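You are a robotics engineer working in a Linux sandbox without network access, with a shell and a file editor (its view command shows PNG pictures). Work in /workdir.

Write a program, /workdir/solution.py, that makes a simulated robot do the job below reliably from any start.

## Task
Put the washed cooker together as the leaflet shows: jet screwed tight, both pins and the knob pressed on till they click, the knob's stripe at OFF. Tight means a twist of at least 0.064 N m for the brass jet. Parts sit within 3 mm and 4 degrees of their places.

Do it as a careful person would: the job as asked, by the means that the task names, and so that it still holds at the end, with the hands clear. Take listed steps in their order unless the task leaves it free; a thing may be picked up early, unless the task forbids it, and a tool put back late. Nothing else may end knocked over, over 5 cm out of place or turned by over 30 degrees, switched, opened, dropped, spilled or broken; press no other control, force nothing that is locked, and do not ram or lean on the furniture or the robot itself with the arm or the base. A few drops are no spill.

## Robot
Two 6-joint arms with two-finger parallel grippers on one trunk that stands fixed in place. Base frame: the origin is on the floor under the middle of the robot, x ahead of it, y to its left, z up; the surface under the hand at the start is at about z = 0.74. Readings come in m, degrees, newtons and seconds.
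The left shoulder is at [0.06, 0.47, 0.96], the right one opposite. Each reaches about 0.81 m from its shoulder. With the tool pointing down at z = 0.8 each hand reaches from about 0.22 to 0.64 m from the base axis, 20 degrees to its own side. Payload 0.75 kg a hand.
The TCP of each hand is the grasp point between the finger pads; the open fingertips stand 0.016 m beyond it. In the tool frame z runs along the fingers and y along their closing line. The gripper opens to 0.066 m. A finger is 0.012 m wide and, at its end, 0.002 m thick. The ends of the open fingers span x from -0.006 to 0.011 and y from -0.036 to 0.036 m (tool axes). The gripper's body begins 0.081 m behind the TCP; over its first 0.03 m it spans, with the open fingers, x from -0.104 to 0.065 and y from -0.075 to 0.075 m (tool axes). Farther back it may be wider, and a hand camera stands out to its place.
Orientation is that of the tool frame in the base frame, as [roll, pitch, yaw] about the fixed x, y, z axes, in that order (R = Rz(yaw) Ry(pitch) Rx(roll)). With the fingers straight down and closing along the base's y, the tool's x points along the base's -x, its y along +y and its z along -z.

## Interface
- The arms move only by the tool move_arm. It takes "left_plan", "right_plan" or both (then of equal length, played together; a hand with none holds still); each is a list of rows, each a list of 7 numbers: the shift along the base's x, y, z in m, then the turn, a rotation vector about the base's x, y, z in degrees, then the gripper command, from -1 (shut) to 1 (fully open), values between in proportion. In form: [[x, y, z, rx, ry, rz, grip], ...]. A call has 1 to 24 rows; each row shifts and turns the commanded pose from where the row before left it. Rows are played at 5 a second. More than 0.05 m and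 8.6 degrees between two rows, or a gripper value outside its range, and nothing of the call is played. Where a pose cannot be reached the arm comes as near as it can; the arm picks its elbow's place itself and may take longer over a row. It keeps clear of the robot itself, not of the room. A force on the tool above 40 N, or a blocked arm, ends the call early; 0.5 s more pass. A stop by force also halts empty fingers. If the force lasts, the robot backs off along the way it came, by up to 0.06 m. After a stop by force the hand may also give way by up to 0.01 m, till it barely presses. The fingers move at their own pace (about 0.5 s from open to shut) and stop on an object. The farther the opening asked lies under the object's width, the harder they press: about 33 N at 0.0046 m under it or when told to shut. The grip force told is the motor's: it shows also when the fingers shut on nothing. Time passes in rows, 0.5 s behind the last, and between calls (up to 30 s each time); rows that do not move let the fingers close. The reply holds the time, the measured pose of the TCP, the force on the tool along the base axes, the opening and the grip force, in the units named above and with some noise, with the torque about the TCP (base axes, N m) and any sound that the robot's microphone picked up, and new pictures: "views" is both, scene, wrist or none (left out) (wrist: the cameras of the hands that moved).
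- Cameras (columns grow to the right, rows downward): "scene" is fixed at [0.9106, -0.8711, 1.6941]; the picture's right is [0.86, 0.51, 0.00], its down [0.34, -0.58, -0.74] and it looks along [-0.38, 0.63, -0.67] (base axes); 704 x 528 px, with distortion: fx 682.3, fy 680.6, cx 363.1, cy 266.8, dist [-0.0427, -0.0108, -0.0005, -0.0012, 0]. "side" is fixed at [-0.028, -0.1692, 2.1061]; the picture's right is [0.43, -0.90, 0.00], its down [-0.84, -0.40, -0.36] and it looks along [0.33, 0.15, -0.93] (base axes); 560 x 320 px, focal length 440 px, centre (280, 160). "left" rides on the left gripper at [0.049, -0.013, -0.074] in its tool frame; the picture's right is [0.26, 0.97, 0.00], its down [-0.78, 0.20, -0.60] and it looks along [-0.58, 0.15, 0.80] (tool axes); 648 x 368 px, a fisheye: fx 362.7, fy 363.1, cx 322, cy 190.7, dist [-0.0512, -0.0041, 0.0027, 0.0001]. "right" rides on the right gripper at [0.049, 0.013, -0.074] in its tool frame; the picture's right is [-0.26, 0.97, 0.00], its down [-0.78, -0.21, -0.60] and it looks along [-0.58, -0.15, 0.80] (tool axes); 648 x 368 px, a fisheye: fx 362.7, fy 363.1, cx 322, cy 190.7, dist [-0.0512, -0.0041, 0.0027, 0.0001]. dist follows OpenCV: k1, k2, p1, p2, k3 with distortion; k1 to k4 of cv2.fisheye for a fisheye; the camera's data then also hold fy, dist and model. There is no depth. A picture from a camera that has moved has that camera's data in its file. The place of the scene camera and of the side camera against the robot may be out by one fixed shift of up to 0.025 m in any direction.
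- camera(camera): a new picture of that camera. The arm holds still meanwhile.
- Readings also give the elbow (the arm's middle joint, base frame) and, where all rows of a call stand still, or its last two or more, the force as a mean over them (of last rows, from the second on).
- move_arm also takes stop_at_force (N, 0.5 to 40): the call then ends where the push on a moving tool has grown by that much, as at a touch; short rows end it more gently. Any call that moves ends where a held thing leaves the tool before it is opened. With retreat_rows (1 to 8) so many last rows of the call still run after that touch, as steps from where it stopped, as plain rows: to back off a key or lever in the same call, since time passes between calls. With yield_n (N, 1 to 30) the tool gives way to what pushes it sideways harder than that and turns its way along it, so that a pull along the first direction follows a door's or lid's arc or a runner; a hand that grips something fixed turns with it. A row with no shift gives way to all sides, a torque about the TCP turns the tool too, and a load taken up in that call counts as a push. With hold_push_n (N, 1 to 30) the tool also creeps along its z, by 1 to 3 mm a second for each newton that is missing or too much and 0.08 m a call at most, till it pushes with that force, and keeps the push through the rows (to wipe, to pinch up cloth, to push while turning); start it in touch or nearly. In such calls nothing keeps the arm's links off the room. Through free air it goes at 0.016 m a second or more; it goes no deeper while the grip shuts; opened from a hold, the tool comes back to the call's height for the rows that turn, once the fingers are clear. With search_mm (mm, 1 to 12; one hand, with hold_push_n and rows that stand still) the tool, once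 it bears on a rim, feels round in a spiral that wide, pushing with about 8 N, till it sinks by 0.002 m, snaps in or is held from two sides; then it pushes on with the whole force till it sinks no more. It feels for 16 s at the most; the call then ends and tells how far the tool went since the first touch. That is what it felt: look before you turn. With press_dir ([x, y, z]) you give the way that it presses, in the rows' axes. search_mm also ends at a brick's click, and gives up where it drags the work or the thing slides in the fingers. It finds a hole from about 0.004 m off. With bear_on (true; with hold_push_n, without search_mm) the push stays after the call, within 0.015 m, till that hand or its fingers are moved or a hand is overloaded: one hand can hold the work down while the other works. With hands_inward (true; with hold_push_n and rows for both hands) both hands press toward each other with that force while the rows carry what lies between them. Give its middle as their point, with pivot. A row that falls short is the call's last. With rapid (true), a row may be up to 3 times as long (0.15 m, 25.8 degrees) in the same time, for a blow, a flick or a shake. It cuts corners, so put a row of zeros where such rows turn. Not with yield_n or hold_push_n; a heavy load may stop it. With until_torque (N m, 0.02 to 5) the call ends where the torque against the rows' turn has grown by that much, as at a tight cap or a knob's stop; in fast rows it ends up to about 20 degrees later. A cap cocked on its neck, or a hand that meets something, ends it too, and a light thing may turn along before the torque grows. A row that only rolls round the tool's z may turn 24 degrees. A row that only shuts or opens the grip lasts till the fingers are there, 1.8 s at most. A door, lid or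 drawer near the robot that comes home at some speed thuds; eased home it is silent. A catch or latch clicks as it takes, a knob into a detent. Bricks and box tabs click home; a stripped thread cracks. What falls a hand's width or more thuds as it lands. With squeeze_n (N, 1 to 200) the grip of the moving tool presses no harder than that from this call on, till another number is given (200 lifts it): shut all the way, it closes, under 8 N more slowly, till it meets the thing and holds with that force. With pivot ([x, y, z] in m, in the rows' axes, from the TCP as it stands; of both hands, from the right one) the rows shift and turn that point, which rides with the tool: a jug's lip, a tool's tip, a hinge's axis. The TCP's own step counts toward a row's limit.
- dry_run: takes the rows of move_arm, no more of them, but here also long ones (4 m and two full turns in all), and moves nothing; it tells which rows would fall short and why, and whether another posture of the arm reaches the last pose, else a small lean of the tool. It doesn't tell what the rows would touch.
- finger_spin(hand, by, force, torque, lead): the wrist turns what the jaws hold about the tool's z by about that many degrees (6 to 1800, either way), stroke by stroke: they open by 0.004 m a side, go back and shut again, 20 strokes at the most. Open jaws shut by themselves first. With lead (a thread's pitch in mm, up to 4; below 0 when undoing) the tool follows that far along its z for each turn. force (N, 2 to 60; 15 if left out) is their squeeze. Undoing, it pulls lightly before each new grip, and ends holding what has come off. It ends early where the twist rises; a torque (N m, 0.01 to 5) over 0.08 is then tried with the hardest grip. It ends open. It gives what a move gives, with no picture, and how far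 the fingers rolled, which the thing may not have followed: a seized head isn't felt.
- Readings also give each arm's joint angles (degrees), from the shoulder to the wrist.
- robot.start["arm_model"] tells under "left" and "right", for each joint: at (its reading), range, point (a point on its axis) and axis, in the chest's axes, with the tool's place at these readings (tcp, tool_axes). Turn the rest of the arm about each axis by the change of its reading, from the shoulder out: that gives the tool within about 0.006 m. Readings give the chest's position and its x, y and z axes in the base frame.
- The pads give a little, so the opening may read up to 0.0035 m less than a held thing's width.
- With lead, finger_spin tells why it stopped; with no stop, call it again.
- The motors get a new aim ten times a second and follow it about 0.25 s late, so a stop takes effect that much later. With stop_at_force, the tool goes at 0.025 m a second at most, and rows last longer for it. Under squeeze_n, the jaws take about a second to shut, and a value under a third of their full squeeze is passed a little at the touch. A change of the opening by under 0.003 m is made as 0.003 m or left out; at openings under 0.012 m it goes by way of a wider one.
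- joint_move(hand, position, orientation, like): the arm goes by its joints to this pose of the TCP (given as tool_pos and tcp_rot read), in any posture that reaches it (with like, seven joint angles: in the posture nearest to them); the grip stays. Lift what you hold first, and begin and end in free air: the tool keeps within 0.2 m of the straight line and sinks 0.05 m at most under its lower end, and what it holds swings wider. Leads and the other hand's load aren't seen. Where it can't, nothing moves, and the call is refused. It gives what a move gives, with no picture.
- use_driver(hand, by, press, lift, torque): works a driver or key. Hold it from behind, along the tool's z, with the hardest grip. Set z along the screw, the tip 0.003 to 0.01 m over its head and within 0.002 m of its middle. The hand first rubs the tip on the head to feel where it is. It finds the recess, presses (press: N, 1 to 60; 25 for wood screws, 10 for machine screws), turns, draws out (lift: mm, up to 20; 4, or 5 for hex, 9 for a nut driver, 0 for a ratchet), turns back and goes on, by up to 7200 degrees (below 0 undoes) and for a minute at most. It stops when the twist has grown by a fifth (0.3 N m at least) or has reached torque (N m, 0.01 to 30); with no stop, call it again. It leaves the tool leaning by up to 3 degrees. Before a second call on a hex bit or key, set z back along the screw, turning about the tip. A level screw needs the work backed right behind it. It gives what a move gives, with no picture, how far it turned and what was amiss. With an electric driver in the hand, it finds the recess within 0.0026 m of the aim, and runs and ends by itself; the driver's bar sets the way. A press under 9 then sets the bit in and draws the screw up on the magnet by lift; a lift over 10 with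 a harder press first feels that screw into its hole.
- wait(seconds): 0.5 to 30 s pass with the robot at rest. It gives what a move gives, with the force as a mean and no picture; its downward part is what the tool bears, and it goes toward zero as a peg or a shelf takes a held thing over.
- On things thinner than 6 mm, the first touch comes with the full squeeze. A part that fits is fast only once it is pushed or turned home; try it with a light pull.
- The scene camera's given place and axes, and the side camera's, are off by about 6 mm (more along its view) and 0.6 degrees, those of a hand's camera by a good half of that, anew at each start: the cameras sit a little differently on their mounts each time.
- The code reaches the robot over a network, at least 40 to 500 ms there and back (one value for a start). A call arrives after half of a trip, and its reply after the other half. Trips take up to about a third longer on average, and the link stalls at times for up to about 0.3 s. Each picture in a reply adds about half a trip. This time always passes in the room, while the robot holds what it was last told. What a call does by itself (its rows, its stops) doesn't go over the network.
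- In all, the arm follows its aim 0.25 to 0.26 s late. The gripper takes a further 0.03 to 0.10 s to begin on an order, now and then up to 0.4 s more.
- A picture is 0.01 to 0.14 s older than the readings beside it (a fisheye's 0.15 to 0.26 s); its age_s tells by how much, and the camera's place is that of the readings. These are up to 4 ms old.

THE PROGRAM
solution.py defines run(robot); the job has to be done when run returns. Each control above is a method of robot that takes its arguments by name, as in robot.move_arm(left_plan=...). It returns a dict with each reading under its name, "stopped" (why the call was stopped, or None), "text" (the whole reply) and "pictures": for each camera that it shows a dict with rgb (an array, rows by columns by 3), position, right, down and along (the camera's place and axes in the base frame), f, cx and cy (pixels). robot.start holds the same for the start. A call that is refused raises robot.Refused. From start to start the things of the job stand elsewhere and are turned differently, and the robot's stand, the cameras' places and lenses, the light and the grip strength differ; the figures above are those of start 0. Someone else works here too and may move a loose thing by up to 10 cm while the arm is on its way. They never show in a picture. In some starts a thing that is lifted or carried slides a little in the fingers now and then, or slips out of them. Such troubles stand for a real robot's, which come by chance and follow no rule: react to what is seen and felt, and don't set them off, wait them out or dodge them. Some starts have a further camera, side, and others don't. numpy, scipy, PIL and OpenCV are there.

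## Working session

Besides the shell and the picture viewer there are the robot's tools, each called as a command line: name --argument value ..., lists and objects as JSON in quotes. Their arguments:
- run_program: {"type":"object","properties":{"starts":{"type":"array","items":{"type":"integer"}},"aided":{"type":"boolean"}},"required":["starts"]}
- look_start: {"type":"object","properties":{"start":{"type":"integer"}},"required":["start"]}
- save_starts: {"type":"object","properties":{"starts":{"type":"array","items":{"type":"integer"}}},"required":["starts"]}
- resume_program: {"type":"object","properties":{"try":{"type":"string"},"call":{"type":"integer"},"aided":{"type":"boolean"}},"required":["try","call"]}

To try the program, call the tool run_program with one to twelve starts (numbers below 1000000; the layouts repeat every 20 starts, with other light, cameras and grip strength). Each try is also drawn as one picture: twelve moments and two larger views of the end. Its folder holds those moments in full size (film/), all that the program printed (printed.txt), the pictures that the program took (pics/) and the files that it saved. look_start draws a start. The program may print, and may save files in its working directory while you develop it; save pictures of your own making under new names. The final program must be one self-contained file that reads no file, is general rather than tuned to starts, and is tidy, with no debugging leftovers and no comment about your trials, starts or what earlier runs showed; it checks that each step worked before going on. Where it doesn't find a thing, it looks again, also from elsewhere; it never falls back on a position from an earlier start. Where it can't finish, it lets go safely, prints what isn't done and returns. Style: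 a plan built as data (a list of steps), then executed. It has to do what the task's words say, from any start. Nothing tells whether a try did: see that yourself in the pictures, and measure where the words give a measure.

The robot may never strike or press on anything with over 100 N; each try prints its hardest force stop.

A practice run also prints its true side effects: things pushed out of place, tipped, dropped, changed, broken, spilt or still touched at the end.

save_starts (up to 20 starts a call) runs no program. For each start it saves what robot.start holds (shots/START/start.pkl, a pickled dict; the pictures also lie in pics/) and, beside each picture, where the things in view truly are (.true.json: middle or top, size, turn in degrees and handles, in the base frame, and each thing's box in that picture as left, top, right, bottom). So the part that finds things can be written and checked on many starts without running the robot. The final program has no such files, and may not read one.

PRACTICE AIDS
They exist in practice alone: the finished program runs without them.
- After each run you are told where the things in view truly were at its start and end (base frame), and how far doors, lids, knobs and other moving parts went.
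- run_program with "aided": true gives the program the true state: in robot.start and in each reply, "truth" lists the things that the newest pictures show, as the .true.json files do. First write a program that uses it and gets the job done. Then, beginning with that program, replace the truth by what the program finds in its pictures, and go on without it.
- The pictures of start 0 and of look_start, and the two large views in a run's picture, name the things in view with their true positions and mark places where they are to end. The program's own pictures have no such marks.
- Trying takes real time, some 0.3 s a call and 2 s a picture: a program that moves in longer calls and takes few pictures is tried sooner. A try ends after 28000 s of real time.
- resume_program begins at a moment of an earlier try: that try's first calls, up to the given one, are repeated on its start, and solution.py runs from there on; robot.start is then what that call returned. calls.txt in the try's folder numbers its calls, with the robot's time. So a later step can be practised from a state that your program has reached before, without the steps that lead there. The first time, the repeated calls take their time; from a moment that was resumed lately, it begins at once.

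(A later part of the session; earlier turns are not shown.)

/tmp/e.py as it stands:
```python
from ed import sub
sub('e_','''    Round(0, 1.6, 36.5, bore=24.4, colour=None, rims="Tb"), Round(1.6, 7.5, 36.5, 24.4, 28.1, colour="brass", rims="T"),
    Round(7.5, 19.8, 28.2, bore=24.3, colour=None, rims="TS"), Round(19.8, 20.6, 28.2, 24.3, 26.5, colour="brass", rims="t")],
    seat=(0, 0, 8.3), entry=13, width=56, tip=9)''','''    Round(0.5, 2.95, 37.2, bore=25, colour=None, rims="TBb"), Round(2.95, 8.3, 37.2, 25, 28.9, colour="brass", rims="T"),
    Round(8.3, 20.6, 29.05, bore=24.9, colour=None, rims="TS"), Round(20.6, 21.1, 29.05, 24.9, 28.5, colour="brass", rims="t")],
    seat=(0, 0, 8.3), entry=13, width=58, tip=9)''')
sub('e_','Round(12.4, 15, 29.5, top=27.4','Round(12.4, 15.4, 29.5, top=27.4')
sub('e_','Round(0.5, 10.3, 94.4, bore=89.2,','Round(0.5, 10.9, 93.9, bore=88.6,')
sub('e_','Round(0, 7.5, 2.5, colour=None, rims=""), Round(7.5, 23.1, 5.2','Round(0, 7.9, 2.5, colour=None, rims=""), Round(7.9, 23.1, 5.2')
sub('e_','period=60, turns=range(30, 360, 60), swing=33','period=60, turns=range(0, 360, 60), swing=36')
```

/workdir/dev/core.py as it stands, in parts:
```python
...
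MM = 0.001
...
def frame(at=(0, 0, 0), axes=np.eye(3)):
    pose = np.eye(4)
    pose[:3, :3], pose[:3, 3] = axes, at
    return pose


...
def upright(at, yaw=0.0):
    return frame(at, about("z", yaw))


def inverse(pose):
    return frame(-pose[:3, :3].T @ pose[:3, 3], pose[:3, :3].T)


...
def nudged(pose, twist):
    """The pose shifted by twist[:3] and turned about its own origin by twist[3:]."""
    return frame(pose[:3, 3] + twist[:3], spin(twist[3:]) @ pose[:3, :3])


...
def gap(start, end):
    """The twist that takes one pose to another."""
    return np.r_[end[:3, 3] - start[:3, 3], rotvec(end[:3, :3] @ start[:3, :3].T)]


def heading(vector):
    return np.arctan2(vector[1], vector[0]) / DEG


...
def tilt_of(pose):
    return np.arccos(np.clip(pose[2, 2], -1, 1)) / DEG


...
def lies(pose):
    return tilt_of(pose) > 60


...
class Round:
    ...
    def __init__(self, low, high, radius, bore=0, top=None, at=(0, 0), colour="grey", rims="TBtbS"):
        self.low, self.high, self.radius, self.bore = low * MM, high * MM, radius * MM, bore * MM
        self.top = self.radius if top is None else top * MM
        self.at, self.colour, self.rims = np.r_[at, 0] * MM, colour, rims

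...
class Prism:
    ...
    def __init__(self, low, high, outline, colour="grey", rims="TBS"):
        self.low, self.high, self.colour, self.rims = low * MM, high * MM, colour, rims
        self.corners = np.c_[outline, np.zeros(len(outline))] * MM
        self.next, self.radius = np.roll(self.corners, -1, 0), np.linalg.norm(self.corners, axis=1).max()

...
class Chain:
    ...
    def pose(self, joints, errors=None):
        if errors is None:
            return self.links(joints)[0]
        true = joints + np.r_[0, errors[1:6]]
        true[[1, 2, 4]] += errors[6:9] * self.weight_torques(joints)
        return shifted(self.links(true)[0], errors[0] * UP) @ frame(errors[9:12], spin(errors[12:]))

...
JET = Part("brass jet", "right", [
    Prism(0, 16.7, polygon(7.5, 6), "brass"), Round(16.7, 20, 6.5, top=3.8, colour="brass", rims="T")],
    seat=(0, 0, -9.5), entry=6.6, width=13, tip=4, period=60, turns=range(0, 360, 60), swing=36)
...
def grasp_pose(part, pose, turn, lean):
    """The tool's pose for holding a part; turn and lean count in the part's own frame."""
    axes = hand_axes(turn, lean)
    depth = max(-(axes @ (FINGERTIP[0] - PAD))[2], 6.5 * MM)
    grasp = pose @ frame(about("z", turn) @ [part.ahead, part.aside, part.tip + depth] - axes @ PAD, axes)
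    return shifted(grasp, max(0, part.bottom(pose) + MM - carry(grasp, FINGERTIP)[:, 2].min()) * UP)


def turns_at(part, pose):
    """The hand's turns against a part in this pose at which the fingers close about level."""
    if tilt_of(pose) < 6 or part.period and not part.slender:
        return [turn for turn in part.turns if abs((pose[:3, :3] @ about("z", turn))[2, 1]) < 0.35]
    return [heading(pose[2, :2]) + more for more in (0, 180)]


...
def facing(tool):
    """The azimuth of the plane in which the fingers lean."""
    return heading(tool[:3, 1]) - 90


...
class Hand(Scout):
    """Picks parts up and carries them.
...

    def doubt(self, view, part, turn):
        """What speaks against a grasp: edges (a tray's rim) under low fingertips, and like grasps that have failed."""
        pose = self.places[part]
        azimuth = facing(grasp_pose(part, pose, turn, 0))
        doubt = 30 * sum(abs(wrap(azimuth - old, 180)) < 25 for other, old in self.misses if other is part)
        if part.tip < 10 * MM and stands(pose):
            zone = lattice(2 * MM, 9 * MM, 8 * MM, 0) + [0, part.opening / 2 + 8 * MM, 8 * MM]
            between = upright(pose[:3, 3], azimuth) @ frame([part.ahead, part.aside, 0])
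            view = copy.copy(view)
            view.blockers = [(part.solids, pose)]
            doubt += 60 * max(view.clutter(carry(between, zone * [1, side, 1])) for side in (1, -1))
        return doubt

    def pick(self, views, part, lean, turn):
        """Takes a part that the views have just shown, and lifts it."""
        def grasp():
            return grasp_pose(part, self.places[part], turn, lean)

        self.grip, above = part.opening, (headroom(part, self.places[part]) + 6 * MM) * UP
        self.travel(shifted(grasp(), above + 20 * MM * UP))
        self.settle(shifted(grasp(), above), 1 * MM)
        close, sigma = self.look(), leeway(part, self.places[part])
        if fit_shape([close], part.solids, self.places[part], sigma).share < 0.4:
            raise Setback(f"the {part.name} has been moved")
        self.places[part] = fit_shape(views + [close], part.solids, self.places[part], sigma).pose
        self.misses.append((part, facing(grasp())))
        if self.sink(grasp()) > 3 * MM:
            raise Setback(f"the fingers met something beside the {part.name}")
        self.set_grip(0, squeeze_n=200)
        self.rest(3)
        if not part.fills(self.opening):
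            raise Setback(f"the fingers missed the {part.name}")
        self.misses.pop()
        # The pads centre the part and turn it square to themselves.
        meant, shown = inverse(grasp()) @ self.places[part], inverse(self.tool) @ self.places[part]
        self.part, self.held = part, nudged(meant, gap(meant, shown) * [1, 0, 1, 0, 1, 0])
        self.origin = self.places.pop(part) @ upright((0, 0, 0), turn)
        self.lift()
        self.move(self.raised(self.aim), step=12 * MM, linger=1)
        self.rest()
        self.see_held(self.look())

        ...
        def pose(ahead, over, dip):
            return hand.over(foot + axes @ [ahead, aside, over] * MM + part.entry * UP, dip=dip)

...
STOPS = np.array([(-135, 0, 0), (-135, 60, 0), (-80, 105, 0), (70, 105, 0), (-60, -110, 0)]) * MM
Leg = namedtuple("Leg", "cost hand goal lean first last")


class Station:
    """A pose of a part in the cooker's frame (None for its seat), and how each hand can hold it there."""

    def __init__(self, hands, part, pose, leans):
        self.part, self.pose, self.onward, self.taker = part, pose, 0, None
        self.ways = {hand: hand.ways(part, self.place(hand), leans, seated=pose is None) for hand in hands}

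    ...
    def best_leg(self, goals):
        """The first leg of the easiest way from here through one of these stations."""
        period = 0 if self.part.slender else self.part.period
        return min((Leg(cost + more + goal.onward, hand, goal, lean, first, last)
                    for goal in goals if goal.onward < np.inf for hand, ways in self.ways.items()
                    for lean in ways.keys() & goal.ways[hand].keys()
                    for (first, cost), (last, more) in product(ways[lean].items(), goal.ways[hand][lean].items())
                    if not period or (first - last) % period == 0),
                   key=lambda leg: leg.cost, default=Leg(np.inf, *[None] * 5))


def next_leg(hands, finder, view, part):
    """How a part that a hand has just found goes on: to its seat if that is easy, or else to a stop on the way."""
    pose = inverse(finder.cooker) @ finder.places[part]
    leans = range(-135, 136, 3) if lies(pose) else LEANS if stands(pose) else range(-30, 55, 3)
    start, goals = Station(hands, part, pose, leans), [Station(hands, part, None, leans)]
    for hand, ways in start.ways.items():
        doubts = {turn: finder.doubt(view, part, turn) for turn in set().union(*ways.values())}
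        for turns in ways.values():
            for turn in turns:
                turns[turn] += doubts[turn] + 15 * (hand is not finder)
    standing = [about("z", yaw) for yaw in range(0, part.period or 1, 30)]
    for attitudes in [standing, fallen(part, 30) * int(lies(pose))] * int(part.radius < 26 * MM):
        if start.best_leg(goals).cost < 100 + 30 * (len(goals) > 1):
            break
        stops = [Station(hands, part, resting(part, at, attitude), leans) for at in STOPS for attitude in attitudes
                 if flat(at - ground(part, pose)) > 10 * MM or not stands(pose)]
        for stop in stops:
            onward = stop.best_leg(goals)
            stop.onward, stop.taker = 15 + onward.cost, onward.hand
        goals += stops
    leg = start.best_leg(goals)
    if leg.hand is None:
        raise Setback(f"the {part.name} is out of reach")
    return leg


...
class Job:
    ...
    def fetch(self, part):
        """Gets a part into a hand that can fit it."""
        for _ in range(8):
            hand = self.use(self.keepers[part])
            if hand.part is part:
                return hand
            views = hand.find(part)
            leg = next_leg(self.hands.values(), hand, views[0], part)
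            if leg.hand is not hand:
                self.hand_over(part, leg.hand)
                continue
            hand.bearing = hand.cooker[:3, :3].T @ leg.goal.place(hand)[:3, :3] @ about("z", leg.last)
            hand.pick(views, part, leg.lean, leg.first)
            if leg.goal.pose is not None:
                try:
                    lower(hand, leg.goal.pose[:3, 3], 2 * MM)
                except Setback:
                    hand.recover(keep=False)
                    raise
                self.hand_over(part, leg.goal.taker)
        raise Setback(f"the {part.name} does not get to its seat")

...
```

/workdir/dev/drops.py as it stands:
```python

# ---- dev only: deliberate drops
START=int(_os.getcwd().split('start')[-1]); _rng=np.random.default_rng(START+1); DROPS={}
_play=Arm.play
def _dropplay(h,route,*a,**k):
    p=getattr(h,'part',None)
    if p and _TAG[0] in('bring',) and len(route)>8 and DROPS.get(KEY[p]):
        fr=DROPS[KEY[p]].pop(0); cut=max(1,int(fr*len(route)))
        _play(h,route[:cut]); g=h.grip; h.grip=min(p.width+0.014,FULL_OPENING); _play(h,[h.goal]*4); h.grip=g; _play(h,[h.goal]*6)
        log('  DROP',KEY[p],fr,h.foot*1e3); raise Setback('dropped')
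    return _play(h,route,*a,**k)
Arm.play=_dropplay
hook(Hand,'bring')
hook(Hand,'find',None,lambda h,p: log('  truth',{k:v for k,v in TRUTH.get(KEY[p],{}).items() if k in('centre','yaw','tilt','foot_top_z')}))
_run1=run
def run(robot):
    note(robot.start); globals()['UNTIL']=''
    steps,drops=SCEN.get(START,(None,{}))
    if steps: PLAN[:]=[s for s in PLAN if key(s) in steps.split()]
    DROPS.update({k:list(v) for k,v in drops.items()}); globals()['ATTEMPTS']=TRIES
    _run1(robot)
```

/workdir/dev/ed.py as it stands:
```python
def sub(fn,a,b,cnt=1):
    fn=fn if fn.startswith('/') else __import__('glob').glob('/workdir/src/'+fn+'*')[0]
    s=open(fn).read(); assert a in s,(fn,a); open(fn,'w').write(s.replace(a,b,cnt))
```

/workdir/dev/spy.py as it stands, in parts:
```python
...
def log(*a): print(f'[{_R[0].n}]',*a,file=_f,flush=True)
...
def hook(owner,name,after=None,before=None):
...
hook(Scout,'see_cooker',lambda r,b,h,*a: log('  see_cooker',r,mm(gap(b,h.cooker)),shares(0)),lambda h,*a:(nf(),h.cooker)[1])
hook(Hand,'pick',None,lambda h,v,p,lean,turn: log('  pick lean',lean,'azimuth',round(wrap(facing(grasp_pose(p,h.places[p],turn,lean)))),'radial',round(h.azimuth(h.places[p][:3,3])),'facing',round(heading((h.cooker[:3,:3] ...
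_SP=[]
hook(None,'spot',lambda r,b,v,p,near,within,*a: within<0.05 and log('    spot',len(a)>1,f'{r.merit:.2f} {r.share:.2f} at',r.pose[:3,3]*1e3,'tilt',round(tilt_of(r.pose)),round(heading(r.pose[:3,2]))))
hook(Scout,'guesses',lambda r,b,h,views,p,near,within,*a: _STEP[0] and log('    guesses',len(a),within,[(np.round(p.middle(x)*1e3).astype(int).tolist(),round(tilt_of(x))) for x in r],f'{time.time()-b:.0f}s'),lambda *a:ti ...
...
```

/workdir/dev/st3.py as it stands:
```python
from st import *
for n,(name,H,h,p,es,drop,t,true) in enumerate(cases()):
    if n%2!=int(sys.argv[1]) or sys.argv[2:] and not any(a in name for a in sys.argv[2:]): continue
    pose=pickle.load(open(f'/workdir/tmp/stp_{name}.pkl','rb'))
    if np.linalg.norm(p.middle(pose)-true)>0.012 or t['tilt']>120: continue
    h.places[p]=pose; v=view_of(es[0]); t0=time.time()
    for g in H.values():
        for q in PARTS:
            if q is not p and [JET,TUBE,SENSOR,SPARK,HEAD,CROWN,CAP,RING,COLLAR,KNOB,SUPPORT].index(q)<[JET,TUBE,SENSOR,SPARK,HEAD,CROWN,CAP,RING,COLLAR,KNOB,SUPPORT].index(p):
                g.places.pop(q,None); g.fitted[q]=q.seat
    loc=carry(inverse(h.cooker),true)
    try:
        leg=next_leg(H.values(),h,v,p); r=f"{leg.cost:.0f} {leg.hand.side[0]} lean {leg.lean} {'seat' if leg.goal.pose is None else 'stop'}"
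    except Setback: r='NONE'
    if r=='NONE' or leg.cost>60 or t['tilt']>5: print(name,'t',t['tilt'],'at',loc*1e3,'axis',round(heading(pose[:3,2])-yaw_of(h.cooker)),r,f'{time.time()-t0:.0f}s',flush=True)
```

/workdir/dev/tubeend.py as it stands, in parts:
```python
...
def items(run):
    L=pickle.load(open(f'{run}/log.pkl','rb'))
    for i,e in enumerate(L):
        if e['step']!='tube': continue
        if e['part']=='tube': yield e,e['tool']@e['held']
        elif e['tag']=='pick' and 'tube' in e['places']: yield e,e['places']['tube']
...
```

```bash
cd /workdir/dev; python3 - <<'EOF'
from ed import sub
sub('g_work','''def turns_at(''','''def slewed(part, pose, degrees):
    """A part's pose turned about the vertical through its middle."""
    middle = part.middle(pose)
    return upright(middle, degrees) @ frame(-middle) @ pose


def turns_at(''')
sub('j_zway','''Leg = namedtuple("Leg", "cost hand goal lean first last")
''','''SKEWS = (0, -18, 18, -35, 35)      # a thin part that lies is turned this far by the closing fingers
Leg = namedtuple("Leg", "cost hand goal lean first last skew")
''')
sub('j_zway','''    def __init__(self, hands, part, pose, leans):
        self.part, self.pose, self.onward, self.taker = part, pose, 0, None
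''','''    def __init__(self, hands, part, pose, leans, skew=0):
        self.part, self.pose, self.skew, self.onward, self.taker = part, pose, skew, 0, None
''')
sub('j_zway','Leg(cost + more + goal.onward, hand, goal, lean, first, last)','Leg(cost + more + goal.onward + abs(self.skew), hand, goal, lean, first, last, self.skew)')
sub('j_zway','[None] * 5','[None] * 6')
sub('j_zway','''    start, goals = Station(hands, part, pose, leans), [Station(hands, part, None, leans)]
    for hand, ways in start.ways.items():
        doubts = {turn: finder.doubt(view, part, turn) for turn in set().union(*ways.values())}
        for turns in ways.values():
            for turn in turns:
                turns[turn] += doubts[turn] + 15 * (hand is not finder)
''','''    skews = SKEWS if lies(pose) and part.radius < 10 * MM else [0]
    starts = [Station(hands, part, slewed(part, pose, skew), leans, skew) for skew in skews]
    goals = [Station(hands, part, None, leans)]
    for start, hand in product(starts, hands):
        doubts = {turn: finder.doubt(view, part, turn, start.skew) for turn in set().union(*start.ways[hand].values())}
        for turns in start.ways[hand].values():
            for turn in turns:
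                turns[turn] += doubts[turn] + 15 * (hand is not finder)

    def best_leg():
        return min((start.best_leg(goals) for start in starts), key=lambda leg: leg.cost)

''')
sub('j_zway','if start.best_leg(goals).cost <','if best_leg().cost <')
sub('j_zway','leg = start.best_leg(goals)','leg = best_leg()')
sub('i_hand','''    def doubt(self, view, part, turn):''','''    def doubt(self, view, part, turn, skew):''')
sub('i_hand','azimuth = facing(grasp_pose(part, pose, turn, 0))','azimuth = facing(grasp_pose(part, pose, turn, 0)) + skew')
sub('i_hand','''    def pick(self, views, part, lean, turn):
        """Takes a part that the views have just shown, and lifts it."""
        def grasp():
            return grasp_pose(part, self.places[part], turn, lean)
''','''    def pick(self, views, part, lean, turn, skew):
        """Takes a part that the views have just shown, and lifts it."""
        def grasp():
            return grasp_pose(part, slewed(part, self.places[part], skew), turn, lean)
''')
sub('i_hand','''        meant, shown = inverse(grasp()) @ self.places[part], inverse(self.tool) @ self.places[part]
        self.part, self.held = part, nudged(meant, gap(meant, shown) * [1, 0, 1, 0, 1, 0])
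        self.origin = self.places.pop(part) @ upright((0, 0, 0), turn)
''','''        pose = slewed(part, self.places[part], skew)
        meant, shown = inverse(grasp()) @ pose, inverse(self.tool) @ pose
        self.part, self.held = part, nudged(meant, gap(meant, shown) * [1, 0, 1, 0, 1, 0])
        self.origin = pose @ upright((0, 0, 0), turn)
        del self.places[part]
''')
sub('k_job','leg.lean, leg.first)','leg.lean, leg.first, leg.skew)')
sub('/workdir/dev/spy.py',"lambda h,v,p,lean,turn: log('  pick lean',lean,","lambda h,v,p,lean,turn,skew: log('  pick lean',lean,'skew',skew,")
sub('/workdir/dev/spy.py',"""hook(None,'spot',lambda r,b,v,p,near,within,*a: within<0.05 and log('    spot',len(a)>1,f'{r.merit:.2f} {r.share:.2f} at',r.pose[:3,3]*1e3,'tilt',round(tilt_of(r.pose)),round(heading(r.pose[:3,2]))))""",
"""hook(Scout,'examine',lambda r,b,h,p,g: log('    examine',len(r[0]),f'{r[1].merit:.2f} {r[1].share:.2f} at',p.middle(r[1].pose)*1e3,'tilt',round(tilt_of(r[1].pose)),round(heading(r[1].pose[:3,2]))))""")
EOF
cat ../src/*.py > core.py; export OMP_NUM_THREADS=1 OPENBLAS_NUM_THREADS=1;  (python3 st3.py 0 sensor spark & python3 st3.py 1 sensor spark; wait) | sort -k1.3
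cp drops.py /tmp/e.py; cat >> /tmp/e.py <<'EOF'
TRIES=6
P='sensor spark sensorS sparkS'
SCEN={72:('jet jetT tube',{}),53:(None,{}),54:(P,{'sensor':[.75],'spark':[.3]}),55:(P,{'sensor':[.25],'spark':[.85]}),
56:('head crown cap ring',{'head':[.5],'crown':[.7],'cap':[.45],'ring':[.5]}),59:('ring collar knob knobR supp',{'collar':[.5],'knob':[.4],'supp':[.6]}),
61:('jet jetT tube',{'jet':[.75],'tube':[.5]}),62:('head crown cap ring supp',{'ring':[.85],'supp':[.85]}),63:('sensor head crown cap',{'sensor':[.97],'head':[.9],'crown':[.92],'cap':[.92]})}
if START==72:
    _ways=Hand.ways
    Hand.ways=lambda h,p,pose,leans,seated=False: {} if seated and p is JET and h.side=='right' else _ways(h,p,pose,leans,seated)
EOF
cd ..; EXTRA=/tmp/e.py dev/dev.sh
```

```text
44sensor t 90 at [-104.  174.  -62.] axis 152 180 l lean -84 stop 19s
47sensor t 90 at [-114.  257.  -62.] axis 54 190 l lean 111 stop 22s
49sensor t 90 at [-128.  156.  -66.] axis -83 144 l lean 111 stop 23s
43sensor t 90 at [-87.  65.   4.] axis -128 84 l lean 63 seat 3s
44spark t 90 at [-106.  150.  -64.] axis -48 187 l lean 117 stop 20s
48spark t 90 at [-110.  164.  -64.] axis -50 166 l lean 111 stop 21s
46spark t 90 at [-95. 142. -64.] axis 12 NONE 20s
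2051 solution.py
```

```bash
cd /workdir; ls src dev; wc -l src/*.py solution.py; cat /tmp/e.py | tail -30
```

```text
dev:
b2.py
b3.py
base0.py
bodyfit.py
build.sh
col.py
cookfit.py
core.py
d1.py
d2.py
dev.sh
drops.py
drw.py
ed.py
fake.py
feas.py
fing.py
fing2.py
jx.py
kin0.py
lay.py
m1.py
models.py
mont.py
p1.py
p2.py
plan0.py
plot.py
rim2.py
rim3.py
rimfit.py
s1.py
s2.py
sh.py
shapefit.py
sheet.py
show.py
spy.py
st.py
st2.py
st3.py
st4.py
t1.py
t2.py
t3.py
t4.py
t5.py
t6.py
t7.py
tubeend.py
v1.py
v2.py
verdict.py
vis0.py
x0.py
x1.py
z.py

src:
a_geometry.py
b_shapes.py
c_view.py
d_arm.py
e_parts.py
f_survey.py
f_zfind.py
g_work.py
h_scout.py
i_hand.py
j_fit.py
j_zway.py
k_job.py
   109 src/a_geometry.py
   137 src/b_shapes.py
   240 src/c_view.py
   278 src/d_arm.py
   101 src/e_parts.py
    87 src/f_survey.py
    92 src/f_zfind.py
    60 src/g_work.py
   203 src/h_scout.py
   202 src/i_hand.py
   171 src/j_fit.py
    61 src/j_zway.py
   165 src/k_job.py
  2051 solution.py
  3957 total

# ---- dev only: deliberate drops
START=int(_os.getcwd().split('start')[-1]); _rng=np.random.default_rng(START+1); DROPS={}
_play=Arm.play
def _dropplay(h,route,*a,**k):
    p=getattr(h,'part',None)
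    if p and _TAG[0] in('bring',) and len(route)>8 and DROPS.get(KEY[p]):
        fr=DROPS[KEY[p]].pop(0); cut=max(1,int(fr*len(route)))
        _play(h,route[:cut]); g=h.grip; h.grip=min(p.width+0.014,FULL_OPENING); _play(h,[h.goal]*4); h.grip=g; _play(h,[h.goal]*6)
        log('  DROP',KEY[p],fr,h.foot*1e3); raise Setback('dropped')
    return _play(h,route,*a,**k)
Arm.play=_dropplay
hook(Hand,'bring')
hook(Hand,'find',None,lambda h,p: log('  truth',{k:v for k,v in TRUTH.get(KEY[p],{}).items() if k in('centre','yaw','tilt','foot_top_z')}))
_run1=run
def run(robot):
    note(robot.start); globals()['UNTIL']=''
    steps,drops=SCEN.get(START,(None,{}))
    if steps: PLAN[:]=[s for s in PLAN if key(s) in steps.split()]
    DROPS.update({k:list(v) for k,v in drops.items()}); globals()['ATTEMPTS']=TRIES
    _run1(robot)
TRIES=6
P='sensor spark sensorS sparkS'
SCEN={72:('jet jetT tube',{}),53:(None,{}),54:(P,{'sensor':[.75],'spark':[.3]}),55:(P,{'sensor':[.25],'spark':[.85]}),
56:('head crown cap ring',{'head':[.5],'crown':[.7],'cap':[.45],'ring':[.5]}),59:('ring collar knob knobR supp',{'collar':[.5],'knob':[.4],'supp':[.6]}),
61:('jet jetT tube',{'jet':[.75],'tube':[.5]}),62:('head crown cap ring supp',{'ring':[.85],'supp':[.85]}),63:('sensor head crown cap',{'sensor':[.97],'head':[.9],'crown':[.92],'cap':[.92]})}
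if START==72:
    _ways=Hand.ways
    Hand.ways=lambda h,p,pose,leans,seated=False: {} if seated and p is JET and h.side=='right' else _ways(h,p,pose,leans,seated)
```

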